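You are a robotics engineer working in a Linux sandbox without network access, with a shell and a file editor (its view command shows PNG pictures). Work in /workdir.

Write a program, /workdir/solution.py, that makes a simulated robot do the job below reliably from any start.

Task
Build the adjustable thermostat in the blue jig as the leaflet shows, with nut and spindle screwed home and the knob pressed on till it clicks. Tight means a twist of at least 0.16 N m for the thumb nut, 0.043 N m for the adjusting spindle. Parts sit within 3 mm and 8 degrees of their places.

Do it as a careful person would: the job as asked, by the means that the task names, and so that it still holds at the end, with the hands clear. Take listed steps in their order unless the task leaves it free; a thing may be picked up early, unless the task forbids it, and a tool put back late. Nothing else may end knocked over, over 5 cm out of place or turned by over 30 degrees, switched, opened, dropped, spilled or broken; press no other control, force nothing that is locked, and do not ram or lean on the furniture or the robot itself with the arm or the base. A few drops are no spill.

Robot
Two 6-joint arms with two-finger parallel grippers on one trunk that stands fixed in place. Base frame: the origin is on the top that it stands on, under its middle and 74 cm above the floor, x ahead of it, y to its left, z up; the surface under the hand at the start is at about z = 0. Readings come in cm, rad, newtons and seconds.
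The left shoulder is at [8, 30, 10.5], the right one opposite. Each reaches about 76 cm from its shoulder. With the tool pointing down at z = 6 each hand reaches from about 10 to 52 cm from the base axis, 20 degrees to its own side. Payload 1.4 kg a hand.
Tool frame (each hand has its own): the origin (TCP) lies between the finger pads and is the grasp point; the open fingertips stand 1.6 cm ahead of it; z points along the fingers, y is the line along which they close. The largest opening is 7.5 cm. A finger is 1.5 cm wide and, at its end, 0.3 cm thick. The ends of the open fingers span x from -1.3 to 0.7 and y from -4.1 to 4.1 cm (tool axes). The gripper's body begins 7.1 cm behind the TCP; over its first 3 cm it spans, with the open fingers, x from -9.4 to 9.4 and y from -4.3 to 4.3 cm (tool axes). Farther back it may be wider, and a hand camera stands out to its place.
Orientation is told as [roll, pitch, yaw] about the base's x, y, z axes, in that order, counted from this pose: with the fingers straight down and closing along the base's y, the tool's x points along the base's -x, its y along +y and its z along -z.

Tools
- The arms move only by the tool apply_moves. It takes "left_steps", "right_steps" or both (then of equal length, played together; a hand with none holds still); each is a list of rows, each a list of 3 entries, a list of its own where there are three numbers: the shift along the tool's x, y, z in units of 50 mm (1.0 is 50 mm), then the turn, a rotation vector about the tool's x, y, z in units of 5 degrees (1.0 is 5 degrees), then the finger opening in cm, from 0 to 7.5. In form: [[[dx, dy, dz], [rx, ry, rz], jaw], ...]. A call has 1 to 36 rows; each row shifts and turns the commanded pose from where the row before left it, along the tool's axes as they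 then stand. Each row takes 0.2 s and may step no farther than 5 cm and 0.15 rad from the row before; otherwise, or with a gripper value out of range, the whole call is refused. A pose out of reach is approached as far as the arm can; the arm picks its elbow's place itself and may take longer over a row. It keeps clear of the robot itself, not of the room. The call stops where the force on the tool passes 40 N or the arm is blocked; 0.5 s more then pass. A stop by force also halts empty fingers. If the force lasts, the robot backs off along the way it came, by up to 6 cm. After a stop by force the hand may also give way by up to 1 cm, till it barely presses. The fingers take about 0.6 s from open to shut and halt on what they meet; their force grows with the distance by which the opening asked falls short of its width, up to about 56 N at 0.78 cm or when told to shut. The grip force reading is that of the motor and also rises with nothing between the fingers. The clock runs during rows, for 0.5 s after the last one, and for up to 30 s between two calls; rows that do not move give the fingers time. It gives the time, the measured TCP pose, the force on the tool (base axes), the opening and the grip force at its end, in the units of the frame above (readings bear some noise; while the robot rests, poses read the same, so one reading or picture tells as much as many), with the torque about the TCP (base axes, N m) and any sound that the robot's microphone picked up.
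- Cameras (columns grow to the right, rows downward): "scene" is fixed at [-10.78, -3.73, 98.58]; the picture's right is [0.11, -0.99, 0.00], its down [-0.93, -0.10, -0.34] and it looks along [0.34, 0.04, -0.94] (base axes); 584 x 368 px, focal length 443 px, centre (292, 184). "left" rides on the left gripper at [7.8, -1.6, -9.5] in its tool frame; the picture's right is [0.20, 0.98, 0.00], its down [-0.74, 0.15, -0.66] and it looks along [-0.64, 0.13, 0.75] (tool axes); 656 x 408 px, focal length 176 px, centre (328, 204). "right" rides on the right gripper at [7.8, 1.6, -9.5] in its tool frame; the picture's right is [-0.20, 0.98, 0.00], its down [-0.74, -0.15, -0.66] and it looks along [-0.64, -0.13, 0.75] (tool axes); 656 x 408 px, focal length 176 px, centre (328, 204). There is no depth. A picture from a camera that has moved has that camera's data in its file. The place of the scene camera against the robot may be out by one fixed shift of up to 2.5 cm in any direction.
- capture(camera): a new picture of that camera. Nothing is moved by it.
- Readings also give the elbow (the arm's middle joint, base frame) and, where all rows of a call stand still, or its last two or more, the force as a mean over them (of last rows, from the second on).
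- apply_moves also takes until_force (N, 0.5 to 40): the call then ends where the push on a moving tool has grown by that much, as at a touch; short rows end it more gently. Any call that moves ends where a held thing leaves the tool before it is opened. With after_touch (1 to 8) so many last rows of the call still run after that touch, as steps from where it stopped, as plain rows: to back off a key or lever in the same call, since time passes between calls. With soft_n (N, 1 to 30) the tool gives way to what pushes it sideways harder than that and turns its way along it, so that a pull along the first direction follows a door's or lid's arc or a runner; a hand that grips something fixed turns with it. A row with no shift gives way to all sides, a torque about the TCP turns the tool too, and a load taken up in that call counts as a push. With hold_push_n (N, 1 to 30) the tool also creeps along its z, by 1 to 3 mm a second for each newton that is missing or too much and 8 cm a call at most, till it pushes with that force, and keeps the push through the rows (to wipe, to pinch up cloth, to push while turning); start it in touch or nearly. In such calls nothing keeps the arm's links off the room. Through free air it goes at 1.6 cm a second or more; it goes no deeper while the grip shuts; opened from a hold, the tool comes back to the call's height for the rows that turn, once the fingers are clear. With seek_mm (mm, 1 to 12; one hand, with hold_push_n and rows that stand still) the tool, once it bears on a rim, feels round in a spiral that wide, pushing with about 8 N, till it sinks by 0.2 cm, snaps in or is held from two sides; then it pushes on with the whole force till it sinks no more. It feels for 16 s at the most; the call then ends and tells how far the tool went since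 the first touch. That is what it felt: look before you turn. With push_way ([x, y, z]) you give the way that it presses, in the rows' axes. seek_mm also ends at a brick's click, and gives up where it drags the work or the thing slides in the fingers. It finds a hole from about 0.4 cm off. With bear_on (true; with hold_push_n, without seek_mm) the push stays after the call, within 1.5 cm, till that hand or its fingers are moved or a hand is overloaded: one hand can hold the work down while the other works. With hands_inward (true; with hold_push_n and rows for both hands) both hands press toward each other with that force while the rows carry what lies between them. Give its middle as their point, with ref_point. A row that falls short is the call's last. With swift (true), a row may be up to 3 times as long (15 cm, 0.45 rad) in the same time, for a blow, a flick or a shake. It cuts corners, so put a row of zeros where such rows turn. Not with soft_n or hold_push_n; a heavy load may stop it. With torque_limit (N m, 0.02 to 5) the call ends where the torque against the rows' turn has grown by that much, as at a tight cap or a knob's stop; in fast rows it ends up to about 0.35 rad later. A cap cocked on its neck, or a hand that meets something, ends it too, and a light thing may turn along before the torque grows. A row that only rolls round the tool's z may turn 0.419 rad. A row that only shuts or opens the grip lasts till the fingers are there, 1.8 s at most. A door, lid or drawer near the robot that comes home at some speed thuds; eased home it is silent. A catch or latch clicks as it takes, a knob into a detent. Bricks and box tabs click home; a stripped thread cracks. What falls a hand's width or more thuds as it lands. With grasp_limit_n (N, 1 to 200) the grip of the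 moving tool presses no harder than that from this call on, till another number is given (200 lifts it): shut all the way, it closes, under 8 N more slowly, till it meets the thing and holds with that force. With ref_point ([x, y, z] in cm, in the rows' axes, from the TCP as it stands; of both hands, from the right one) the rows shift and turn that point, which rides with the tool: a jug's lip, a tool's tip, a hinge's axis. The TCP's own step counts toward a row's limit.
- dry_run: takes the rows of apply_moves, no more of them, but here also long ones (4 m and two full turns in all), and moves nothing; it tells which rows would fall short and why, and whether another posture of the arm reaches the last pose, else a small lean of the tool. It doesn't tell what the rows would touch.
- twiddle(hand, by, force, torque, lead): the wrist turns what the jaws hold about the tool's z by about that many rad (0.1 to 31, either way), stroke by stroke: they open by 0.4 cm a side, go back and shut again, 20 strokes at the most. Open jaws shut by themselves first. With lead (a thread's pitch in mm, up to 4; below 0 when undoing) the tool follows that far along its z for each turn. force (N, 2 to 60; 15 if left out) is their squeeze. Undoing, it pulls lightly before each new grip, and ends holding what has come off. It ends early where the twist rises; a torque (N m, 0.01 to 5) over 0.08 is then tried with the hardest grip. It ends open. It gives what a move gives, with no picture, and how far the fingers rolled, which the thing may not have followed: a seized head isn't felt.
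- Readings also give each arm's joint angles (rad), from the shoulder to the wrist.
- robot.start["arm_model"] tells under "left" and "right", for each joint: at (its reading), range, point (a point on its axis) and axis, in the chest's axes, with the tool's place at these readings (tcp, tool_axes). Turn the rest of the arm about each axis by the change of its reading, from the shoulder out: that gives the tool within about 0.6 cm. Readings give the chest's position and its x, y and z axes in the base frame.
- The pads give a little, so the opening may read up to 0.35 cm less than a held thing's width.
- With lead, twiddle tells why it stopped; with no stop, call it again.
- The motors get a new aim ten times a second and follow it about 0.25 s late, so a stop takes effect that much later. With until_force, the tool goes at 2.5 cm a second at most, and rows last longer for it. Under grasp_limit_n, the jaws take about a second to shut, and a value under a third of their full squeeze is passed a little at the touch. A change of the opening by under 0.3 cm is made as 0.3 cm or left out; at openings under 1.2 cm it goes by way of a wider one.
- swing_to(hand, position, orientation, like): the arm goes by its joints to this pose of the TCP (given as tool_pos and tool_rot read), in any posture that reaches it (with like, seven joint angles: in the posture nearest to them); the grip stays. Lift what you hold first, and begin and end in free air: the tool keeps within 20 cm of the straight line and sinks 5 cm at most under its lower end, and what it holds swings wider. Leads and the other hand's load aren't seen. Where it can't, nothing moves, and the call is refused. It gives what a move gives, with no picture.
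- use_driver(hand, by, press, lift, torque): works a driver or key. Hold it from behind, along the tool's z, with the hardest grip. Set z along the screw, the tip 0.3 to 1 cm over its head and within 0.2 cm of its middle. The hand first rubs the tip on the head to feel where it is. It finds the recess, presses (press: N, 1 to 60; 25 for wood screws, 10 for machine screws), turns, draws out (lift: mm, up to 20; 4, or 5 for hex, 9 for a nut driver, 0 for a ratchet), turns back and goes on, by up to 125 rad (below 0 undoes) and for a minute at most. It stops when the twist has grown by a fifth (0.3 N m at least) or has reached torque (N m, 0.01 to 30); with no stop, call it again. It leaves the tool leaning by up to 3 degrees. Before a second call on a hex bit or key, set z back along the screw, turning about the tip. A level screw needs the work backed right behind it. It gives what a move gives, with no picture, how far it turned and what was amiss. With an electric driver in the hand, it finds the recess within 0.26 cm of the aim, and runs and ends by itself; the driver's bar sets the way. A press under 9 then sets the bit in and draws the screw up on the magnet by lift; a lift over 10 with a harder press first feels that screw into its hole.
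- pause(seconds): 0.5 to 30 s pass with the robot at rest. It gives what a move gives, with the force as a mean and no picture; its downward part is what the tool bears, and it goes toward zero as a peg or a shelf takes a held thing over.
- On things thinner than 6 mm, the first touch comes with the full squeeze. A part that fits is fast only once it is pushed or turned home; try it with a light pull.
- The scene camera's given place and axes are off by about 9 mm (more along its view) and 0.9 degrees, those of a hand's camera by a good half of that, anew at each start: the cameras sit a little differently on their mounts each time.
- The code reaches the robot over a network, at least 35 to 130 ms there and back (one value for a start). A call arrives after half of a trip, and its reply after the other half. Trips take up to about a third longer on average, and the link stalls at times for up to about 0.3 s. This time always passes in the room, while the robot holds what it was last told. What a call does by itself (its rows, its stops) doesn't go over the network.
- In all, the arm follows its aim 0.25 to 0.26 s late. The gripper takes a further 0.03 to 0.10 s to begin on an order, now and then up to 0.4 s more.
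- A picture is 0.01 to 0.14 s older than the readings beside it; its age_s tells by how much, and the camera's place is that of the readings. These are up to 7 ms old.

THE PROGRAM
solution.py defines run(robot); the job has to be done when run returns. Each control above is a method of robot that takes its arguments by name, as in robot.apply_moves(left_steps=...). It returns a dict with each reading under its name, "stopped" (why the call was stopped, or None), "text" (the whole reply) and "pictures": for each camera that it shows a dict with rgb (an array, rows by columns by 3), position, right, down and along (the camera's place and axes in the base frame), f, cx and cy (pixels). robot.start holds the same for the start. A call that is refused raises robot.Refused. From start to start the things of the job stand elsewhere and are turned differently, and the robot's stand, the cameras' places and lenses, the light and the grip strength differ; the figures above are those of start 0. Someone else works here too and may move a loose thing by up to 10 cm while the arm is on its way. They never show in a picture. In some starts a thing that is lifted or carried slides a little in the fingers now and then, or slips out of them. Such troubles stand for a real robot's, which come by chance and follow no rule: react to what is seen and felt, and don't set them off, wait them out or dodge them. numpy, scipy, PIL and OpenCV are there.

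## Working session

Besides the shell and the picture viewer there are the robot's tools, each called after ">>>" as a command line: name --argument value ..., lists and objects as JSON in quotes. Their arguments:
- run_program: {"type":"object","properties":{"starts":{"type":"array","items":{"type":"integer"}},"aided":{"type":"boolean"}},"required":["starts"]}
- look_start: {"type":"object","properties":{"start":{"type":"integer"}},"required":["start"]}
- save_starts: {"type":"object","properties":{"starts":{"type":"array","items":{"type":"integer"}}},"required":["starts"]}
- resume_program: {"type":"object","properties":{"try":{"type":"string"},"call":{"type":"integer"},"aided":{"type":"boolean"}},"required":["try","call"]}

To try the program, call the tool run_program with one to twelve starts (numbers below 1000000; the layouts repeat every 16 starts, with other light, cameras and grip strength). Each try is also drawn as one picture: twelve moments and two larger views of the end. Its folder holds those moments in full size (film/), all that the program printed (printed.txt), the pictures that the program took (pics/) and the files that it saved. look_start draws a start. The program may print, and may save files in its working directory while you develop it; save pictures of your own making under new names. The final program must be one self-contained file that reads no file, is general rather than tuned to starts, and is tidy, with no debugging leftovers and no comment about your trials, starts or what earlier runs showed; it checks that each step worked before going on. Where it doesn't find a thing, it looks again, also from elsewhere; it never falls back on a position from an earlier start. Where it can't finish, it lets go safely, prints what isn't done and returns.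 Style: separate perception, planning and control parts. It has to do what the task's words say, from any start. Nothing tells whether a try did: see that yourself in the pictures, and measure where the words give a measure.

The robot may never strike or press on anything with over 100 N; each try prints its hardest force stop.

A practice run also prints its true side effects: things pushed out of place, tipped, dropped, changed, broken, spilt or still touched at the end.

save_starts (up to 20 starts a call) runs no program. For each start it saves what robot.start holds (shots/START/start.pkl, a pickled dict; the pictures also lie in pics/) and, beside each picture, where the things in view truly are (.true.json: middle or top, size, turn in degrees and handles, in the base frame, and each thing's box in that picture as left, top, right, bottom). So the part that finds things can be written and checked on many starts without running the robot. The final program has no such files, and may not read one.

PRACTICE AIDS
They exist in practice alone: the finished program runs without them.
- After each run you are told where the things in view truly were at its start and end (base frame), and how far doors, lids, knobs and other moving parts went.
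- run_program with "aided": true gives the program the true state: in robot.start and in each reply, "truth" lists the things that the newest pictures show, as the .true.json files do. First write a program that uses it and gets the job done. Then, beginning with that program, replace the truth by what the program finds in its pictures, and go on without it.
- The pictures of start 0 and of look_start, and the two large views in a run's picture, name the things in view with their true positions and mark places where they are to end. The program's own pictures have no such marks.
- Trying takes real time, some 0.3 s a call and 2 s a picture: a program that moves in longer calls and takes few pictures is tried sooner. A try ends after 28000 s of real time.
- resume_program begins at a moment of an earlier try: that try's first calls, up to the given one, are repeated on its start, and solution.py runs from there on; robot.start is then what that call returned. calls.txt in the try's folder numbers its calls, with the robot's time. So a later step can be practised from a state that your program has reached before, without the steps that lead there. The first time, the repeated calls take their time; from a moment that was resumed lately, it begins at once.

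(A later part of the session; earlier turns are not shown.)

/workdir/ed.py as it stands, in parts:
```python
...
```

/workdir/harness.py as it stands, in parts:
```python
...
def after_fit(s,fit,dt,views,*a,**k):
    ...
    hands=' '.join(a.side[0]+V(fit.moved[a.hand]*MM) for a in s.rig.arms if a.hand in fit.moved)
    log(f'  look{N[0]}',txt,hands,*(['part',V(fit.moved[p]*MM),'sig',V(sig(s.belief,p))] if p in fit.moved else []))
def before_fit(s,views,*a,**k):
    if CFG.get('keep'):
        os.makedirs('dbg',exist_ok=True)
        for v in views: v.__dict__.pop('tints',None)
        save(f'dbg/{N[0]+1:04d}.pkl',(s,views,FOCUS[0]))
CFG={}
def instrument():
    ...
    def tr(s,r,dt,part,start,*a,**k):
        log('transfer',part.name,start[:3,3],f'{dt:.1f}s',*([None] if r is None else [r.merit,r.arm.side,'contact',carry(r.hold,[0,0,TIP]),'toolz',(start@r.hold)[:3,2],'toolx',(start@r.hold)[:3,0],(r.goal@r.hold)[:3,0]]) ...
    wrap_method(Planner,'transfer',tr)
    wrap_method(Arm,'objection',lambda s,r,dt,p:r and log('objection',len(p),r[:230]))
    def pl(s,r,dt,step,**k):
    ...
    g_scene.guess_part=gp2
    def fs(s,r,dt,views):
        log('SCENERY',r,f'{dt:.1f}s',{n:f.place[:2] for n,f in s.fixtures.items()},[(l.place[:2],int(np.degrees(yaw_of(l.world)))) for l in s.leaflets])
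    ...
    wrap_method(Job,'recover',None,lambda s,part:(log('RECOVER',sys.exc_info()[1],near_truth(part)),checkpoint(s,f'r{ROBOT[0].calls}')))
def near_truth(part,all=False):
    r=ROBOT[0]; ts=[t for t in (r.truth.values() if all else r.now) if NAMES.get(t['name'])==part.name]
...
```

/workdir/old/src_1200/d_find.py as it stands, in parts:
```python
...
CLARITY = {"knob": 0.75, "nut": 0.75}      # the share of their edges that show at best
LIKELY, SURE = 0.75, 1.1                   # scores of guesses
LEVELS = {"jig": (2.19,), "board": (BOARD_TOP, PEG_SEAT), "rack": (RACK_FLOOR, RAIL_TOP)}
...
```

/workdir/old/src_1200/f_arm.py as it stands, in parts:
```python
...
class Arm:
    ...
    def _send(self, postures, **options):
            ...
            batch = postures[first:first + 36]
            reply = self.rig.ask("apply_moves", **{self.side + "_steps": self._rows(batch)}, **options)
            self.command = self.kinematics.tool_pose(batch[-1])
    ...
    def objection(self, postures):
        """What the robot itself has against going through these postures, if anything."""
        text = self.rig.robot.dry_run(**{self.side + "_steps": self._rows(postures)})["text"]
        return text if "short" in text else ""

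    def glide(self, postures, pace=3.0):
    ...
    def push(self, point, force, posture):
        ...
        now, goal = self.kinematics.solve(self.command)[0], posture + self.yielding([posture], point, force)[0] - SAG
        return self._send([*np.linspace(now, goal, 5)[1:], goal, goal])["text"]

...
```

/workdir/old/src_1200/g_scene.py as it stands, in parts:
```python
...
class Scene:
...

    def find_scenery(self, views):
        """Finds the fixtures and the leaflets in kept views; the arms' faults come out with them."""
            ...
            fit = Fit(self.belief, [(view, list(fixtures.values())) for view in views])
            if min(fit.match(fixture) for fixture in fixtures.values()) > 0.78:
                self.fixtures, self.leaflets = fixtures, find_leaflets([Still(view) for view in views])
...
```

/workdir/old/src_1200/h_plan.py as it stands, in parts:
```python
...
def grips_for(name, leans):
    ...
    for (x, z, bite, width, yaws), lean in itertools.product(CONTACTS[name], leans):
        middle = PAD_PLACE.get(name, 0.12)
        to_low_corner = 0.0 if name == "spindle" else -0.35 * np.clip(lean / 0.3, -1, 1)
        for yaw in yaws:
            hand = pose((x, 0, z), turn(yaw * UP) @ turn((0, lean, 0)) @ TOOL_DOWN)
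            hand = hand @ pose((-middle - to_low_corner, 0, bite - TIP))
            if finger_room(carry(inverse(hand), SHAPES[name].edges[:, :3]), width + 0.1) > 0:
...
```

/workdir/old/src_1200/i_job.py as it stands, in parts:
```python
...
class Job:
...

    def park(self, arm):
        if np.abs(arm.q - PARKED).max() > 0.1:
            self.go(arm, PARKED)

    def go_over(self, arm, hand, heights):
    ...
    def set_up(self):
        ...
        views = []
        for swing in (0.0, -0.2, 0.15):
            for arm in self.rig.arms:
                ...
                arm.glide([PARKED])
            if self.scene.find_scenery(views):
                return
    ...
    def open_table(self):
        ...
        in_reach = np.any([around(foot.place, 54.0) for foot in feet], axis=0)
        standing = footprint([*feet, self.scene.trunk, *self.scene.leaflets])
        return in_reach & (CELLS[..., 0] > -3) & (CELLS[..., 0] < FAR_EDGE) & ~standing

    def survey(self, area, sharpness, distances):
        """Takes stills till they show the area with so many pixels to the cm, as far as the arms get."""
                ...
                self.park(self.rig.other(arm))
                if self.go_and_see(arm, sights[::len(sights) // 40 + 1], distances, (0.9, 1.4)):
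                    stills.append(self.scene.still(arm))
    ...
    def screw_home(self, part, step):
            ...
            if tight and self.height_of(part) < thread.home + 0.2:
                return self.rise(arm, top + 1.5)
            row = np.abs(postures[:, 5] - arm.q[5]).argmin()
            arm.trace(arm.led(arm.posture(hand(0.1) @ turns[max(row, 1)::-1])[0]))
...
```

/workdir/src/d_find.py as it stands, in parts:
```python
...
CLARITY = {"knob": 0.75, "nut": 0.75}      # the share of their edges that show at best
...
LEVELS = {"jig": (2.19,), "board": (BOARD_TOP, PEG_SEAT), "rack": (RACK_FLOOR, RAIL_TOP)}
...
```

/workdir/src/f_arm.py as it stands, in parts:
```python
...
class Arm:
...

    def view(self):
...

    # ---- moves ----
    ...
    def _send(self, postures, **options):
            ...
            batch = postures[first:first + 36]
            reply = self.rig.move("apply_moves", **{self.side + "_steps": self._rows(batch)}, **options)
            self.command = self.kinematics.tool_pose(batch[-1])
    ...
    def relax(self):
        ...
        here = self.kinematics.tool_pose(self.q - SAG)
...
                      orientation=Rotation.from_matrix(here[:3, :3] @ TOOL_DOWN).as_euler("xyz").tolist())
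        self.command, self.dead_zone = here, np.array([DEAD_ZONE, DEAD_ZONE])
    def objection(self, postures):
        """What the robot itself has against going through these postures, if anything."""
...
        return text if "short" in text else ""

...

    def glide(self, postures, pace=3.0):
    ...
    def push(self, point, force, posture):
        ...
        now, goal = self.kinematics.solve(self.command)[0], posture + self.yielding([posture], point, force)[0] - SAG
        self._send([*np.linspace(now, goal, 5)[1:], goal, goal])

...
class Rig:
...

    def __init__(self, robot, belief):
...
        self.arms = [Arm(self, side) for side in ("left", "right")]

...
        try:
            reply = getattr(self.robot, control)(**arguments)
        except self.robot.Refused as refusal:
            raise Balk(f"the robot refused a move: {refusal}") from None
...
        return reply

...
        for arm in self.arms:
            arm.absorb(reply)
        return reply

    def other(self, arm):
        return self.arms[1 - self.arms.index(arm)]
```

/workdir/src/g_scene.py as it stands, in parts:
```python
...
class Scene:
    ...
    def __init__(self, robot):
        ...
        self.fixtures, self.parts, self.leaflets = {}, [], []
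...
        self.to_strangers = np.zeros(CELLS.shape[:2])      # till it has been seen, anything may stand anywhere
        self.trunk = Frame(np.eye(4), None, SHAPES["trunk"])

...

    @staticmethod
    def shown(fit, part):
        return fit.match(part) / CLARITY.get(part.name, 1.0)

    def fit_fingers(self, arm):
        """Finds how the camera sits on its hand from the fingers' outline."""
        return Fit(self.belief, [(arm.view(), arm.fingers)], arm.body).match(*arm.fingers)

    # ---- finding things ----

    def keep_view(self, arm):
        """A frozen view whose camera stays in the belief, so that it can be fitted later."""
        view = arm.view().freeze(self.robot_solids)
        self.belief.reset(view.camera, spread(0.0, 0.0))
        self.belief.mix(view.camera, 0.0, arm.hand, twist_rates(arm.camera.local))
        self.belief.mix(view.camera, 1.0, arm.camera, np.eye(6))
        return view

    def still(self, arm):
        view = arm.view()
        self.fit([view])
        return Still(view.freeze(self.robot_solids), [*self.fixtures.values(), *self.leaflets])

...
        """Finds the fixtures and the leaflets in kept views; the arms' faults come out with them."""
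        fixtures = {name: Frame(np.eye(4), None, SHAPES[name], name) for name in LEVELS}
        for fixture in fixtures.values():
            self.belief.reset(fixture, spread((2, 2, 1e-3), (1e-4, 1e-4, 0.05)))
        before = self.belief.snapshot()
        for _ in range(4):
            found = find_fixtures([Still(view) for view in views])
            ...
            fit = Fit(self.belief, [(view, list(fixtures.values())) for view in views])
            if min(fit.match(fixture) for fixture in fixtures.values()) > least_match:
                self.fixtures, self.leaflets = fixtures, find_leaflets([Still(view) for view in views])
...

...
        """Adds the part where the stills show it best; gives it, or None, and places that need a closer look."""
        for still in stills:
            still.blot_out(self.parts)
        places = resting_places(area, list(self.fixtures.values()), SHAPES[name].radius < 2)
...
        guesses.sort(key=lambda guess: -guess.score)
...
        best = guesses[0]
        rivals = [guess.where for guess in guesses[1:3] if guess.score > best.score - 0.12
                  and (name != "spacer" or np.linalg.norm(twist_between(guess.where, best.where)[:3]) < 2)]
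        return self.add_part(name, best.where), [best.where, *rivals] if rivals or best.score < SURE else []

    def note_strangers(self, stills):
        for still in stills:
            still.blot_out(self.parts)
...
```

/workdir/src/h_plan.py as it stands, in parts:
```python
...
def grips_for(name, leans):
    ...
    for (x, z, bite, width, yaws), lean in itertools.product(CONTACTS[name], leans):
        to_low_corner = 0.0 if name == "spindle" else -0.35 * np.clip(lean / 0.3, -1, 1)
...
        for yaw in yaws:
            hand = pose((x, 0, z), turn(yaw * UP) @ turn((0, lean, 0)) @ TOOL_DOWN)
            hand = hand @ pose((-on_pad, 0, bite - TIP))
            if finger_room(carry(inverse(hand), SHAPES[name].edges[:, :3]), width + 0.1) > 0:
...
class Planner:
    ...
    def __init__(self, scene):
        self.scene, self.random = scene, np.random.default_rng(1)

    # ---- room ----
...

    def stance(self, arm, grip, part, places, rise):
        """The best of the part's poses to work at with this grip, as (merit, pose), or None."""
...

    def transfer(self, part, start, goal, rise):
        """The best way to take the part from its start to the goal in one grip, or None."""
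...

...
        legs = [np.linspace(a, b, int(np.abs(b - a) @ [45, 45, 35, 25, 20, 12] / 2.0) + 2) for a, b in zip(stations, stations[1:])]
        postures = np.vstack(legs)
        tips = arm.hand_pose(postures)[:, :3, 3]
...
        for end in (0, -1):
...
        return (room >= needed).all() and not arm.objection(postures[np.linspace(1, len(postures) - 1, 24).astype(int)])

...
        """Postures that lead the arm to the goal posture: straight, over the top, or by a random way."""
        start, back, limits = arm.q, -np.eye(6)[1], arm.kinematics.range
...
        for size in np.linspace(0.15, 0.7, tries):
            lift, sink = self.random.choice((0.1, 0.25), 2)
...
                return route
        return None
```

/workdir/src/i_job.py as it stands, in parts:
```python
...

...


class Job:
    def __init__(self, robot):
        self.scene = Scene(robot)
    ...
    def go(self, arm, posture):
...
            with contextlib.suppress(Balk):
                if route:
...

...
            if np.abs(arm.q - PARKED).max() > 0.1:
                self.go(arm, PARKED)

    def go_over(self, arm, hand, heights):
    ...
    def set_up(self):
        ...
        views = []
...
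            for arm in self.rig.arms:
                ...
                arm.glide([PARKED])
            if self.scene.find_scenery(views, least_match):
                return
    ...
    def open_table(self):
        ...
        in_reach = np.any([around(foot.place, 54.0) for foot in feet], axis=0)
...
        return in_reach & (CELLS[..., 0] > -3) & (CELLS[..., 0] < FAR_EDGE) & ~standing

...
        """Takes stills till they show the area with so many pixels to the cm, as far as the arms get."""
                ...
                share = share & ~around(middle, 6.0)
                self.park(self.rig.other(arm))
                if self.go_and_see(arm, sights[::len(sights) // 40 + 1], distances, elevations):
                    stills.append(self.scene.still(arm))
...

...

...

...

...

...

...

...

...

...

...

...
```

```bash
cd /workdir && cp -r src old/src_1200 && cat > e1.py <<'E'
from ed import *
# ---- arm ----
sub(F,'''    def view(self):
        return View(self.rig.robot.capture(camera=self.side)["pictures"][self.side], self.camera)
''','''    def view(self):
        return View(self.rig.call("capture", camera=self.side)["pictures"][self.side], self.camera)
''')
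sub(F,'''        text = self.rig.robot.dry_run(**{self.side + "_steps": self._rows(postures)})["text"]
        return text if "short" in text else ""
''','''        text = self.rig.call("dry_run", **{self.side + "_steps": self._rows(postures)})["text"]
        return text if "short" in text else ""

    def may_take(self, posture):
        """Whether the robot lets the arm take this posture, whatever it has against the way there."""
        return " 12 (" not in self.objection(np.linspace(self.q, posture, 13)[1:])
''')
sub(F,'''        return self._send([*np.linspace(now, goal, 5)[1:], goal, goal])["text"]''','''        self._send([*np.linspace(now, goal, 5)[1:], goal, goal])''')
between(F,'''    def __init__(self, robot, belief):
        self.robot, self.belief = robot, belief''','''    def other(self, arm):''','''    def __init__(self, robot, belief):
        self.robot, self.belief, self.sounds = robot, belief, []
        self.arms = [Arm(self, side) for side in ("left", "right")]

    def call(self, control, **arguments):
        try:
            reply = getattr(self.robot, control)(**arguments)
        except self.robot.Refused as refusal:
            raise Balk(f"the robot refused a move: {refusal}") from None
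        if reply.get("heard"):
            self.sounds.append(str(reply["heard"]))
        return reply

    def move(self, control, **arguments):
        reply = self.call(control, **arguments)
        for arm in self.arms:
            arm.absorb(reply)
        return reply

''')
s=open(F).read().replace('self.rig.ask(','self.rig.move('); open(F,'w').write(s)
sub(F,'''        self.rig.move("swing_to", hand=self.side, position=here[:3, 3].tolist(),
                     orientation=''','''        self.rig.move("swing_to", hand=self.side, position=here[:3, 3].tolist(),
                      orientation=''')
# ---- finding ----
sub(D,'''LIKELY, SURE = 0.75, 1.1                   # scores of guesses''','''POSSIBLE, LIKELY, SURE = 0.6, 0.97, 1.12      # scores of guesses''')
sub(G,'''        self.to_strangers = np.zeros(CELLS.shape[:2])      # till it has been seen, anything may stand anywhere
''','''        self.strangers = np.zeros(CELLS.shape[:2], bool)
        self.to_strangers = np.zeros(CELLS.shape[:2])      # till it has been seen, anything may stand anywhere
''')
sub(G,'''    def find_scenery(self, views):''','''    def find_scenery(self, views, least_match):''')
sub(G,'''fixtures.values()) > 0.78:''','''fixtures.values()) > least_match:''')
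between(G,'''    def identify(self''',None,'''    def identify(self, stills, name, attitudes, area, least_score):
        """Adds the part where the stills show it best; gives it, or None, and places that need a closer look."""
        for still in stills:
            still.blot_out(self.parts)
        places = resting_places(area, list(self.fixtures.values()), SHAPES[name].radius < 2)
        guesses = [Guess(score - 0.1 * at_cells(self.strangers, where[:3, 3]), where)
                   for score, where in guess_part(stills, name, attitudes, places, self.things + self.leaflets)]
        guesses.sort(key=lambda guess: -guess.score)
        if not guesses or guesses[0].score < least_score:
            return None, [guess.where for guess in guesses[:2] if guess.score > POSSIBLE]
        best = guesses[0]
        rivals = [guess.where for guess in guesses[1:3] if guess.score > best.score - 0.12
                  and (name != "spacer" or np.linalg.norm(twist_between(guess.where, best.where)[:3]) < 2)]
        return self.add_part(name, best.where), [best.where, *rivals] if rivals or best.score < SURE else []

    def note_strangers(self, stills):
        for still in stills:
            still.blot_out(self.parts)
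        self.strangers = find_strangers(stills, self.things + self.leaflets)
        self.to_strangers = distances_to(self.strangers)
''')
# ---- planning ----
sub(H,'''        middle = PAD_PLACE.get(name, 0.12)
        to_low_corner = 0.0 if name == "spindle" else -0.35 * np.clip(lean / 0.3, -1, 1)
''','''        to_low_corner = 0.0 if name == "spindle" else -0.35 * np.clip(lean / 0.3, -1, 1)
        on_pad = np.clip(PAD_PLACE.get(name, 0.12) + to_low_corner, TIP_FAR + 0.25, TIP_NEAR - 0.32)
''')
sub(H,'''pose((-middle - to_low_corner, 0, bite - TIP))''','''pose((-on_pad, 0, bite - TIP))''')
sub(H,'''        self.scene, self.random = scene, np.random.default_rng(1)
''','''        self.scene, self.random = scene, np.random.default_rng(1)
''')
between(H,'''    def stance(self''','''    def transfer(self''','''    @staticmethod
    def _is_allowed(arm, hand):
        """Whether the robot lets the hand work there, with some play towards the arm's own foot."""
        nearer = pose(0.8 * unit((arm.foot.place - hand[:3, 3]) * [1, 1, 0]) - 0.4 * UP) @ hand
        return arm.may_take(arm.posture(nearer)[0])

    def stance(self, arm, grip, part, places, rise):
        """The best of the part's poses to work at with this grip, as (merit, pose), or None."""
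        hands, things, best = places @ grip.hand, self._things(part), None
        postures, margins = arm.posture(np.array([hands, raised(hands, rise)]))
        level = np.abs(hands[:, 2, 1]) < 0.1 + (tilt_of(places[0]) < 1)
        usable = np.flatnonzero((margins.min(0) > 0.045) & level & (hands[:, 2, 2] < -0.3))
        if not len(usable):
            return None
        room = self._arm_room(arm, postures, [PARKED]).min(0)
        ease = np.minimum(margins.min(0), 0.3) - 0.04 * np.abs(postures[0, :, 5]) + 0.08 * np.minimum(room - 4.0, 0)
        for k in sorted(usable, key=lambda k: -ease[k]):
            if room[k] < -2.5 or (best and ease[k] + 0.8 < best[0] + 0.02):
                continue
            touching, hovering = (self._hand_room(raised(hands[k], lift), grip.width + SPARE_GAP, things)
                                  for lift in (0.0, 0.5))
            sights = carry(places[k], part.shape.edges[::8, :3])
            seen = in_sight(things, carry(hands[k], arm.camera.local[:3, 3]), sights).mean()
            merit = ease[k] + 1.5 * min(touching, 0.2) + min(hovering, 0.5) - 0.5 * (1 - seen)
            if touching > -0.09 and hovering > 0.12 and (best is None or merit > best[0]):
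                if room[k] > 5.5 or self._is_allowed(arm, hands[k]):
                    best = (merit, places[k])
        return best

''')
between(H,'''    def _is_clear(self''',None,'''    def _is_clear(self, arm, stations, margin):
        legs = [np.linspace(a, b, int(np.abs(b - a) @ [45, 45, 35, 25, 20, 12] / 2.0) + 2) for a, b in zip(stations, stations[1:])]
        postures = np.vstack(legs)
        tips = arm.hand_pose(postures)[:, :3, 3]
        room, needed = self.room(arm, postures), margin
        for end in (0, -1):
            spare = min(0.7 * room[end], room[end] - 0.1) - 0.3 * (ROUTE_MARGIN - margin)
            needed = np.minimum(needed, spare + 0.1 * margin * np.linalg.norm(tips - tips[end], axis=1))
        return (room >= needed).all() and not arm.objection(postures[np.linspace(1, len(postures) - 1, 24).astype(int)])

    def route(self, arm, goal, tries=150, margin=ROUTE_MARGIN):
        """Postures that lead the arm to the goal posture: straight, over the top, or by a random way."""
        start, back, limits = arm.q, -np.eye(6)[1], arm.kinematics.range
        ways = [[start + back * lift] * (lift > 0) + [goal + back * sink] * (sink > 0)
                for lift, sink in itertools.product((0, 0.12, 0.25, 0.45), repeat=2)]
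        ways.sort(key=lambda way: np.linalg.norm(np.diff([start, *way, goal], axis=0), axis=1).sum())
        for size in np.linspace(0.15, 0.7, tries):
            lift, sink = self.random.choice((0.1, 0.25), 2)
            between = (start + goal) / 2 + back * 0.4 + self.random.normal(0, size, 6)
            ways.append([start + back * lift, np.clip(between, limits[:, 0] + 0.15, limits[:, 1] - 0.15), goal + back * sink])
        for way in ways:
            route = [*(np.clip(q, limits[:, 0] + 0.05, limits[:, 1] - 0.05) for q in way), goal]
            if self._is_clear(arm, [start, *route], margin):
                return route
        return None
''')
# ---- job ----
sub(I,'''        for _ in range(3):
            route = self.planner.route(arm, posture)
''','''        for margin in ROUTE_MARGIN * np.array([1.0, 1.0, 0.6, 0.3]):
            route = self.planner.route(arm, posture, margin=margin)
''')
sub(I,'''    def park(self, arm):
        if np.abs(arm.q - PARKED).max() > 0.1:
            self.go(arm, PARKED)
''','''    def park(self, *arms):
        for arm in sorted(arms, key=lambda arm: -arm.hand.place[2]):
            if np.abs(arm.q - PARKED).max() > 0.1:
                self.go(arm, PARKED)
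''')
sub(I,'''        for swing in (0.0, -0.2, 0.15):''','''        for swing, least_match in ((0.0, 0.8), (-0.2, 0.72), (0.15, 0.64), (-0.1, 0.56)):''')
sub(I,'''find_scenery(views):''','''find_scenery(views, least_match):''')
sub(I,'''        standing = footprint([*feet, self.scene.trunk, *self.scene.leaflets])
''','''        standing = footprint([*feet, self.scene.trunk]) | grown(footprint(self.scene.leaflets), 1.5)
''')
sub(I,'''    def survey(self, area, sharpness, distances):''','''    def survey(self, area, sharpness, distances, elevations):''')
sub(I,'''distances, (0.9, 1.4)):''','''distances, elevations):''')
between(I,'''    def find_parts(self''','''    # ---- places in the thermostat''','''    def find_parts(self, names, area, attitudes, least_score):
        """Looks for these parts in the area, and more closely where it is in doubt."""
        self.park(*self.rig.arms)
        known = self.scene.to_strangers
        self.scene.to_strangers = known * ~area
        try:
            stills = self.survey(area, 6.0, (18, 27), (0.9, 1.4))
        finally:
            self.scene.to_strangers = known
        for tries_left in (2, 1, 0):
            results = [(name, *self.scene.identify(stills, name, attitudes(name), area, least_score))
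                       for name in sorted(names, key=BY_SIZE.index)]
            if not self.stack and len(names) > 1:
                self.scene.note_strangers(stills)
            doubtful = [result for result in results if result[2] and tries_left]
            for name, _, doubts in doubtful:
                for where in doubts:
                    stills += self.survey(around(carry(where, SHAPES[name].middle), 2.0), 8.0, (13, 18), (0.75, 1.15))
            names = [name for name, _, _ in doubtful]
            for part in filter(None, (part for _, part, _ in doubtful)):
                self.scene.parts.remove(part)

    def take_stock(self):
        area = self.open_table() & around(self.scene.fixtures["jig"].place - (0, 8, 0), 40.0)
        self.find_parts([step.name for step in STEPS], area, lambda name: ["lying" if name == "spindle" else "upright"], LIKELY)

    def loose(self, name):
        return next((part for part in self.scene.parts if part.name == name and part not in self.stack), None)

    def search(self, name, last_seen):
        """Finds a part that has gone astray: first where it was last, then all over the table."""
        count = len(self.scene.parts)
        for radius, least_score in ((13.0, LIKELY + 0.1), (100.0, LIKELY)):
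            self.find_parts([name], self.open_table() & around(last_seen, radius), attitudes_of, least_score)
            if len(self.scene.parts) > count:
                return self.scene.parts[-1]
        raise Setback(f"the {name} is nowhere to be seen")

''')
between(I,'''    def press_home(self''','''    def wind(self''','''    def press_home(self, arm, step, spin, watchers):
        """Pushes the load on, harder and harder; tells whether it has clicked."""
        part, sounds = arm.load, self.rig.sounds
        sounds.clear()
        arm.shut(200.0)
        for force in [*range(4, 37, 3)] * 2:
            hand = self.on_guide(step, max(self.height_of(part), step.seat + 0.1) - 0.05) @ spin @ inverse(part.local)
            with contextlib.suppress(Setback):
                arm.push(part.place, force, arm.posture(hand)[0])
            self.loosen(part)
            self.scene.look(*watchers)
            if any("snap" in sound or "click" in sound for sound in sounds):
                arm.relax()
                return True
        arm.relax()
        return False

''')
between(I,'''    def fit_part(self''',None,'''    def check_seat(self, part, watchers):
        """Makes sure that the part sits where it has been put, if need be from other sides."""
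        arm, sights = watchers[-1], carry(part.world, part.shape.edges[::len(part.shape.edges) // 20, :3])
        for _ in range(3):
            fit = self.scene.look(*watchers)
            if fit.seen(part) >= 10 and self.scene.shown(fit, part) > 0.6:
                return fit
            self.park(self.rig.other(arm))
            side, watchers = unit((arm.camera.place - part.middle) * [1, 1, 0]), [arm]
            self.go_and_see(arm, sights, (9, 16), (0.4, 1.0), merit=lambda towards: -0.8 * (towards @ side) ** 2)
        raise Setback(f"the {part.name} is not on its seat")

    def fit_part(self, part, step):
        """Takes the part to its seat, by way of the table if one grip will not do."""
        goal, rise = self.on_guide(step, step.release), max(step.clear, STUD_TOP) + 1.0 - step.release
        self.park(*self.rig.arms)
        way = self.planner.transfer(part, part.world, goal, rise)
        if not way:
            way = self.planner.relay(part, goal, rise)
            if not way:
                raise Setback(f"no grip takes the {part.name} to its seat")
            self.pick(part, way)
            self.set_down(way.arm, way.goal)
            return
        arm, spin = way.arm, inverse(goal) @ way.goal
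        self.pick(part, way)
        watchers = self.thread_on(arm, step, spin)
        loose = step.name == "knob" and not self.press_home(arm, step, spin, watchers)
        self.let_go(arm, self.on_guide(step, step.seat) @ spin, 0.04, self.stack[0] if self.stack else self.scene.fixtures["jig"])
        self.rise(arm, rise + 0.5)
        if loose:
            raise Failure("the knob does not click")
        fit = self.check_seat(part, watchers)
        self.stack.append(part)
        return fit

    def free_hands(self):
        """Lays down what a hand still holds, and lifts the hands clear of the work."""
        for arm in self.rig.arms:
            with contextlib.suppress(Setback):
                if arm.load and arm.gap > 0.15:
                    self.rise(arm, 4.5)
                    spot = next(self.planner.free_spots(arm.load, "upright", arm.load.place))
                    self.set_down(arm, pose((*spot[:2, 3], 0), yaw_of(arm.load.world)))
            if arm.load:
                self.scene.rest(arm.load, arm.load.world, 1.0, 0.5)
            with contextlib.suppress(Setback):
                if arm.load or not arm.jaw:
                    arm.load = None
                    arm.open(arm.gap + 0.7)
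                if arm.hand.place[2] < 12:
                    self.rise(arm, 4.5)

    def persist(self, what, action):
        """Repeats an action till it works, freeing the hands after each setback."""
        for _ in range(6):
            try:
                if action():
                    return
            except Setback as setback:
                print(f"Trying again to {what}: {setback}.")
                self.free_hands()
        raise Failure(f"it was not possible to {what}")

    def carry_out(self, step):
        last_seen = self.foot[:3, 3]

        def fit():
            nonlocal last_seen
            part = self.loose(step.name) or self.search(step.name, last_seen)
            try:
                return self.fit_part(part, step)
            except Setback:
                self.free_hands()
                last_seen = part.place
                self.scene.parts.remove(part)
                raise
        self.persist(f"fit the {step.name}", fit)
        if step.name in THREADS:
            self.persist(f"screw the {step.name} home", lambda: self.screw_home(self.stack[-1], step))

    def withdraw(self):
        self.free_hands()
        for arm in self.rig.arms * 2:
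            with contextlib.suppress(Setback):
                self.park(arm)


def run(robot):
    job, steps = Job(robot), list(STEPS)
    try:
        job.set_up()
        job.take_stock()
        while steps:
            job.carry_out(steps[0])
            steps.pop(0)
        print("The thermostat is built.")
    except (Setback, Failure) as reason:
        print(f"Stopped, as {reason}. Not done: {', '.join(step.name for step in steps)}.")
    job.withdraw()
''')
sub(I,'''                return self.rise(arm, top + 1.5)
''','''                self.rise(arm, top + 1.5)
                return True
''')
sub(I,'''class Job:
''','''class Failure(Exception):
    """The job cannot be finished."""


class Job:
''')
sub(I,'''        self.park(self.rig.other(arm))
        arm.open(way.width + SPARE_GAP)''','''        arm.open(way.width + SPARE_GAP)''')
E
./py e1.py && ./py -c "import harness" && grep -n "recover\|rig.ask\|find_scenery" harness.py t*.py | cut -c1-120
```

```text
harness.py:106:    wrap_method(Scene,'find_scenery',fs,lambda s,views:save('scenery.pkl',(s,views)))
harness.py:123:    wrap_method(Job,'recover',None,lambda s,part:(log('RECOVER',sys.exc_info()[1],near_truth(part)),check
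```

```bash
cd /workdir && cat > e2.py <<'E'
from ed import *
h='harness.py'
sub(h,'def fs(s,r,dt,views):','def fs(s,r,dt,views,*a):')
sub(h,"lambda s,views:save('scenery.pkl'","lambda s,views,*a:save('scenery.pkl'")
between(h,"    wrap_method(Job,'recover'","def near_truth","""    def fh(s):
        if sys.exc_info()[1] and sys.exc_info()[1] is not st.get('exc'):
            st['exc']=sys.exc_info()[1]; log('RECOVER',sys.exc_info()[1],near_truth(FOCUS[0]) if FOCUS[0] else ''); checkpoint(s,f'r{ROBOT[0].calls}')
    wrap_method(Job,'free_hands',None,fh)
    wrap_method(Job,'check_load',None,lambda *a:CFG.update(once='load'))
    wrap_method(Job,'check_seat',None,lambda *a:CFG.update(once='seat'))
    wrap_method(Arm,'may_take',lambda s,r,dt,q:st.update(asked=st.get('asked',0)+1,no=st.get('no',0)+(not r)))
""")
sub(h,"""    if CFG.get('keep'):
""","""    once=CFG.pop('once',None)
    if CFG.get('keep') or once:
""")
sub(h,"""save(f'dbg/{N[0]+1:04d}.pkl',(s,views,FOCUS[0]))""","""save(f'dbg/{N[0]+1:04d}{once or ""}.pkl',(s,views,FOCUS[0]))""")
sub(h,"""    log(f'  look{N[0]}',txt,hands,""","""    if p and p in [a.load for a in s.rig.arms]: txt+=' '+truth_miss(p,s)
    log(f'  look{N[0]}',txt,hands,""")
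sub(h,"""def near_truth(""","""def truth_miss(part,scene):
    r=ROBOT[0]; ts=[t for t in r.now if NAMES.get(t['name'])==part.name]; js=[t for t in r.truth.values() if 'jig' in t['name']]
    if not ts or not js: return ''
    t=min(ts,key=lambda t:np.linalg.norm(part.middle-t['centre'])); d=t['centre']-part.middle; d[:2]-=js[0]['centre'][:2]-scene.fixtures['jig'].place[:2]
    return 'HELD[%.0f %.0f %.0f|%.0f/%.0f]'%(*d*10,t['tilt'],np.degrees(tilt_of(part.world)))
def near_truth(""")
sub(h,"""wrap_method(Arm,'objection',lambda s,r,dt,p:r and log(""","""wrap_method(Arm,'objection',lambda s,r,dt,p:r and len(p)!=12 and log(""")
sub(h,"""        log('transfer',part.name,start[:3,3],f'{dt:.1f}s',""","""        log('transfer',part.name,start[:3,3],f'{dt:.1f}s',st.pop('asked',0),st.pop('no',0),""")
sub(I,'''        self.rise(arm, rise + 0.5)
        if loose:''','''        with contextlib.suppress(Setback):
            self.rise(arm, rise + 0.5)
        if loose:''')
E
./py e2.py && ./py -c "
import pickle,glob
from harness import *
s,o,t=load('runs/022_start3/stills.pkl')
print([ (v['name'],v.get('centre')) for v in t.values()])
" && cat > solution.py <<'E'
import sys; sys.path.insert(0,'/workdir')
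from harness import *
def run(robot):
    robot=start(robot); job=Job(robot)
    try:
        job.set_up(); job.take_stock()
        THREADS.clear()
        for step in STEPS[:12]: job.carry_out(step)
    except Exception: log(traceback.format_exc()[-600:],loud=True)
    log('END',len(job.stack),loud=True)
    job.withdraw()
E
rm -rf runs/0[01]*/pics runs/02[012]*/pics; free -m
```

```text
[('thermostat bracket', [41.6, -24.5, 2.1]), ('bimetal strip', [20.9, 25.6, 1.8]), ('ceramic spacer', [20.5, -9.6, 2.7]), ('copper contact blade', [24.6, 26.8, 1.6]), ('ceramic spacer', [27.2, -14.2, 1.9]), ('brass contact blade', [28.2, 26.5, 1.4]), ('ceramic spacer', [20.5, -18.4, 2.7]), ('steel bridge', [34.3, 25.9, 1.8]), ('washer', [25.3, -9.6, 2.5]), ('red stop ring', [25.3, -18.4, 2.6]), ('thumb nut', [14.4, -24.2, 0.6]), ('adjusting spindle', [32.3, 15.4, 0.9]), ('black knob', [9.4, 13.3, 0.9]), ('stiff-lead thermostat', [32.6, -42.3, 4.7]), ('thermostat leaflet', [49.4, 4.2, 13.3]), ('sleeving leaflet', [52.9, -65.0, 13.3]), ('square ceramic tube', [16.5, 0.5, 1.0]), ('ceramic push pin', [18.3, 16.6, 0.7]), ('green reset plunger', [-39.3, 34.9, 2.9])]
               total        used        free      shared  buff/cache   available
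Mem:            3984         384        3517          13         317        3600
Swap:              0           0           0
```

>>> run_program --starts '[2,3,4,5,6,7,8,9,10,11,12,13]' --aided true

```text
start 2: the program crashed; ended at 172 s after 107 calls; force stops 0; side effects: none; picture: runs/024_start2/film.png
truly, at the start (base frame, cm): thermostat bracket middle [12.1, 0.4, 2.1], turned 0.0 degrees; bimetal strip middle [20.4, 25.8, 1.8], turned -90.0 degrees; ceramic push pin middle [37.1, 17.5, 0.7], turned -155.0 degrees; square ceramic tube middle [23.5, 16.0, 1.0], turned -2.0 degrees; ceramic spacer middle [20.5, -9.6, 2.7], turned -90.0 degrees; copper contact blade middle [25.0, 25.7, 1.6], turned -85.0 degrees; ceramic spacer middle [20.5, -14.0, 2.7], turned -90.0 degrees; brass contact blade middle [30.4, 25.8, 1.4], turned -93.0 degrees; ceramic spacer middle [28.2, -14.1, 1.9], turned -73.0 degrees; steel bridge middle [34.5, 25.4, 1.8], turned -92.0 degrees; washer middle [24.2, -10.8, 1.7], turned -98.0 degrees; red stop ring middle [25.3, -18.4, 2.6], turned -90.0 degrees; adjusting spindle middle [37.2, -16.3, 0.9], turned 143.0 degrees; black knob middle [31.4, 4.2, 0.9], turned -24.0 degrees; stiff-lead thermostat middle [32.6, -36.2, 4.7], turned -84.0 degrees; stiff-lead thermostat middle [32.6, -42.3, 4.7], turned -103.0 degrees
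truly, at the end (base frame, cm): thermostat bracket middle [12.1, 0.4, 2.1], turned 0.0 degrees; bimetal strip middle [20.4, 25.8, 1.8], turned -90.0 degrees; ceramic spacer middle [20.5, -9.6, 2.7], turned -90.0 degrees; copper contact blade middle [25.0, 25.7, 1.6], turned -85.0 degrees; ceramic spacer middle [20.5, -14.0, 2.7], turned -90.0 degrees; brass contact blade middle [30.4, 25.8, 1.4], turned -93.0 degrees; ceramic spacer middle [28.2, -14.1, 1.9], turned -73.0 degrees; steel bridge middle [34.5, 25.4, 1.8], turned -92.0 degrees; washer middle [24.2, -10.8, 1.7], turned -98.0 degrees; red stop ring middle [25.3, -18.4, 2.6], turned -90.0 degrees; thumb nut middle [28.9, -24.8, 0.6], turned -112.0 degrees; adjusting spindle middle [37.2, -16.3, 0.9], turned 143.0 degrees; black knob middle [31.4, 4.2, 0.9], turned -24.0 degrees; stiff-lead thermostat middle [32.6, -36.2, 4.7], turned -84.0 degrees; stiff-lead thermostat middle [32.6, -42.3, 4.7], turned -103.0 degrees; stiff-lead thermostat middle [26.4, -36.1, 4.7], turned -77.0 degrees
[104 103s] elf.survey(area, 6.0, (18, 27), (0.9, 1.4))
  File "/workdir/src/i_job.py", line 135, in survey
    self.park(self.rig.other(arm))
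    ~~~~~~~~~^^^^^^^^^^^^^^^^^^^^^
  File "/workdir/src/i_job.py", line 62, in park
    self.go(arm, PARKED)
    ~~~~~~~^^^^^^^^^^^^^
  File "/workdir/src/i_job.py", line 53, in go
    route = self.planner.route(arm, posture, margin=margin)
  File "/workdir/harness.py", line 60, in g
    if after: after(self,r,time.time()-t,*a,**k)
              ~~~~~^^^^^^^^^^^^^^^^^^^^^^^^^^^^^
TypeError: instrument.<locals>.<lambda>() got an unexpected keyword argument 'margin'

[104 103s] END 0
Traceback (most recent call last):
  File "solution.py", line 11, in run
    job.withdraw()
    ~~~~~~~~~~~~^^
  File "/workdir/src/i_job.py", line 450, in withdraw
    self.park(arm)
    ~~~~~~~~~^^^^^
  File "/workdir/src/i_job.py", line 62, in park
    self.go(arm, PARKED)
    ~~~~~~~^^^^^^^^^^^^^
  File "/workdir/src/i_job.py", line 53, in go
    route = self.planner.route(arm, posture, margin=margin)
  File "/workdir/harness.py", line 60, in g
    if after: after(self,r,time.time()-t,*a,**k)
              ~~~~~^^^^^^^^^^^^^^^^^^^^^^^^^^^^^
TypeError: instrument.<locals>.<lambda>() got an unexpected keyword argument 'margin'

start 3: the program crashed; ended at 188 s after 112 calls; force stops 0; side effects: none; picture: runs/024_start3/film.png
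truly, at the start (base frame, cm): thermostat bracket middle [41.6, -24.5, 2.1], turned -58.0 degrees; bimetal strip middle [20.9, 25.6, 1.8], turned -88.0 degrees; ceramic spacer middle [20.5, -9.6, 2.7], turned -90.0 degrees; copper contact blade middle [24.6, 26.8, 1.6], turned -86.0 degrees; ceramic spacer middle [27.2, -14.2, 1.9], turned -75.0 degrees; brass contact blade middle [28.2, 26.5, 1.4], turned -90.0 degrees; ceramic spacer middle [20.5, -18.4, 2.7], turned -90.0 degrees; steel bridge middle [34.3, 25.9, 1.8], turned -85.0 degrees; washer middle [25.3, -9.6, 2.5], turned -90.0 degrees; red stop ring middle [25.3, -18.4, 2.6], turned -90.0 degrees; thumb nut middle [14.4, -24.2, 0.6], turned 17.0 degrees; adjusting spindle middle [32.3, 15.4, 0.9], turned 85.0 degrees; black knob middle [9.4, 13.3, 0.9], turned 143.0 degrees; stiff-lead thermostat middle [32.6, -36.2, 4.7], turned -84.0 degrees; stiff-lead thermostat middle [32.6, -42.3, 4.7], turned -103.0 degrees; stiff-lead thermostat middle [26.4, -36.1, 4.7], turned -77.0 degrees
truly, at the end (base frame, cm): thermostat bracket middle [41.6, -24.5, 2.1], turned -58.0 degrees; ceramic spacer middle [20.5, -9.6, 2.7], turned -90.0 degrees; ceramic spacer middle [27.2, -14.2, 1.9], turned -75.0 degrees; ceramic spacer middle [20.5, -18.4, 2.7], turned -90.0 degrees; steel bridge middle [34.3, 25.9, 1.8], turned -85.0 degrees; washer middle [25.3, -9.6, 2.5], turned -90.0 degrees; red stop ring middle [25.3, -18.4, 2.6], turned -90.0 degrees; thumb nut middle [14.4, -24.2, 0.6], turned 17.0 degrees; adjusting spindle middle [32.3, 15.4, 0.9], turned 85.0 degrees; black knob middle [9.4, 13.3, 0.9], turned 143.0 degrees; thermostat leaflet middle [49.4, 4.2, 13.3], turned -86.0 degrees; stiff-lead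 thermostat middle [32.6, -36.2, 4.7], turned -84.0 degrees; stiff-lead thermostat middle [26.4, -36.1, 4.7], turned -77.0 degrees; stiff-lead thermostat middle [20.2, -36.0, 4.7], turned -94.0 degrees; sleeving leaflet middle [52.9, -65.0, 13.3], turned -90.0 degrees
[109 113s] elf.survey(area, 6.0, (18, 27), (0.9, 1.4))
  File "/workdir/src/i_job.py", line 135, in survey
    self.park(self.rig.other(arm))
    ~~~~~~~~~^^^^^^^^^^^^^^^^^^^^^
  File "/workdir/src/i_job.py", line 62, in park
    self.go(arm, PARKED)
    ~~~~~~~^^^^^^^^^^^^^
  File "/workdir/src/i_job.py", line 53, in go
    route = self.planner.route(arm, posture, margin=margin)
  File "/workdir/harness.py", line 60, in g
    if after: after(self,r,time.time()-t,*a,**k)
              ~~~~~^^^^^^^^^^^^^^^^^^^^^^^^^^^^^
TypeError: instrument.<locals>.<lambda>() got an unexpected keyword argument 'margin'

[109 113s] END 0
Traceback (most recent call last):
  File "solution.py", line 11, in run
    job.withdraw()
    ~~~~~~~~~~~~^^
  File "/workdir/src/i_job.py", line 450, in withdraw
    self.park(arm)
    ~~~~~~~~~^^^^^
  File "/workdir/src/i_job.py", line 62, in park
    self.go(arm, PARKED)
    ~~~~~~~^^^^^^^^^^^^^
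  File "/workdir/src/i_job.py", line 53, in go
    route = self.planner.route(arm, posture, margin=margin)
  File "/workdir/harness.py", line 60, in g
    if after: after(self,r,time.time()-t,*a,**k)
              ~~~~~^^^^^^^^^^^^^^^^^^^^^^^^^^^^^
TypeError: instrument.<locals>.<lambda>() got an unexpected keyword argument 'margin'

start 4: the program crashed; ended at 137 s after 85 calls; force stops 0; side effects: none; picture: runs/024_start4/film.png
truly, at the start (base frame, cm): thermostat bracket middle [9.9, 12.4, 2.1], turned 90.0 degrees; bimetal strip middle [20.4, 30.8, 1.8], turned -90.0 degrees; square ceramic tube middle [28.0, -19.0, 1.0], turned 158.0 degrees; ceramic spacer middle [20.5, -4.6, 2.7], turned -90.0 degrees; copper contact blade middle [24.5, 30.1, 1.6], turned -90.0 degrees; ceramic spacer middle [27.5, -8.2, 1.9], turned -105.0 degrees; brass contact blade middle [29.2, 30.7, 1.4], turned -99.0 degrees; ceramic spacer middle [20.5, -13.4, 2.7], turned -90.0 degrees; steel bridge middle [34.5, 31.4, 1.8], turned -81.0 degrees; washer middle [25.3, -4.6, 2.5], turned -90.0 degrees; red stop ring middle [25.3, -13.4, 2.6], turned -90.0 degrees; thumb nut middle [31.0, 4.5, 0.6], turned 163.0 degrees; adjusting spindle middle [32.0, 17.4, 0.9], turned 108.0 degrees; black knob middle [39.0, -20.9, 0.9], turned -50.0 degrees; stiff-lead thermostat middle [32.6, -31.2, 4.7], turned -84.0 degrees; stiff-lead thermostat middle [32.6, -37.3, 4.7], turned -103.0 degrees
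truly, at the end (base frame, cm): thermostat bracket middle [9.9, 12.4, 2.1], turned 90.0 degrees; ceramic push pin middle [15.0, 3.0, 0.7], turned 84.0 degrees; square ceramic tube middle [28.0, -19.0, 1.0], turned 158.0 degrees; ceramic spacer middle [20.5, -4.6, 2.7], turned -90.0 degrees; ceramic spacer middle [27.5, -8.2, 1.9], turned -105.0 degrees; brass contact blade middle [29.2, 30.7, 1.4], turned -99.0 degrees; ceramic spacer middle [20.5, -13.4, 2.7], turned -90.0 degrees; steel bridge middle [34.5, 31.4, 1.8], turned -81.0 degrees; washer middle [25.3, -4.6, 2.5], turned -90.0 degrees; red stop ring middle [25.3, -13.4, 2.6], turned -90.0 degrees; thumb nut middle [31.0, 4.5, 0.6], turned 163.0 degrees; adjusting spindle middle [32.0, 17.4, 0.9], turned 108.0 degrees; black knob middle [39.0, -20.9, 0.9], turned -50.0 degrees; stiff-lead thermostat middle [32.6, -31.2, 4.7], turned -84.0 degrees; stiff-lead thermostat middle [32.6, -37.3, 4.7], turned -103.0 degrees; stiff-lead thermostat middle [26.4, -31.1, 4.7], turned -77.0 degrees
[82 83s] elf.survey(area, 6.0, (18, 27), (0.9, 1.4))
  File "/workdir/src/i_job.py", line 135, in survey
    self.park(self.rig.other(arm))
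    ~~~~~~~~~^^^^^^^^^^^^^^^^^^^^^
  File "/workdir/src/i_job.py", line 62, in park
    self.go(arm, PARKED)
    ~~~~~~~^^^^^^^^^^^^^
  File "/workdir/src/i_job.py", line 53, in go
    route = self.planner.route(arm, posture, margin=margin)
  File "/workdir/harness.py", line 60, in g
    if after: after(self,r,time.time()-t,*a,**k)
              ~~~~~^^^^^^^^^^^^^^^^^^^^^^^^^^^^^
TypeError: instrument.<locals>.<lambda>() got an unexpected keyword argument 'margin'

[82 83s] END 0
Traceback (most recent call last):
  File "solution.py", line 11, in run
    job.withdraw()
    ~~~~~~~~~~~~^^
  File "/workdir/src/i_job.py", line 450, in withdraw
    self.park(arm)
    ~~~~~~~~~^^^^^
  File "/workdir/src/i_job.py", line 62, in park
    self.go(arm, PARKED)
    ~~~~~~~^^^^^^^^^^^^^
  File "/workdir/src/i_job.py", line 53, in go
    route = self.planner.route(arm, posture, margin=margin)
  File "/workdir/harness.py", line 60, in g
    if after: after(self,r,time.time()-t,*a,**k)
              ~~~~~^^^^^^^^^^^^^^^^^^^^^^^^^^^^^
TypeError: instrument.<locals>.<lambda>() got an unexpected keyword argument 'margin'

start 5: the program crashed; ended at 141 s after 85 calls; force stops 0; side effects: none; picture: runs/024_start5/film.png
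truly, at the start (base frame, cm): thermostat bracket middle [43.5, -3.5, 2.1], turned -86.0 degrees; bimetal strip middle [25.2, 20.7, 1.8], turned -91.0 degrees; ceramic spacer middle [25.5, -14.6, 2.7], turned -90.0 degrees; copper contact blade middle [29.8, 21.0, 1.6], turned -90.0 degrees; ceramic spacer middle [27.8, -18.7, 1.9], turned -96.0 degrees; brass contact blade middle [34.4, 20.9, 1.4], turned -92.0 degrees; ceramic spacer middle [34.8, -23.2, 1.9], turned -52.0 degrees; steel bridge middle [38.5, 21.3, 1.8], turned -84.0 degrees; washer middle [33.9, -18.7, 1.7], turned -76.0 degrees; red stop ring middle [30.3, -23.4, 2.6], turned -90.0 degrees; thumb nut middle [22.9, 10.3, 0.6], turned 13.0 degrees; adjusting spindle middle [39.3, 9.8, 0.9], turned -35.0 degrees; black knob middle [34.6, -4.3, 0.9], turned 62.0 degrees; stiff-lead thermostat middle [37.6, -41.2, 4.7], turned -84.0 degrees; stiff-lead thermostat middle [31.4, -41.1, 4.7], turned -77.0 degrees; stiff-lead thermostat middle [37.6, -47.3, 4.7], turned -103.0 degrees
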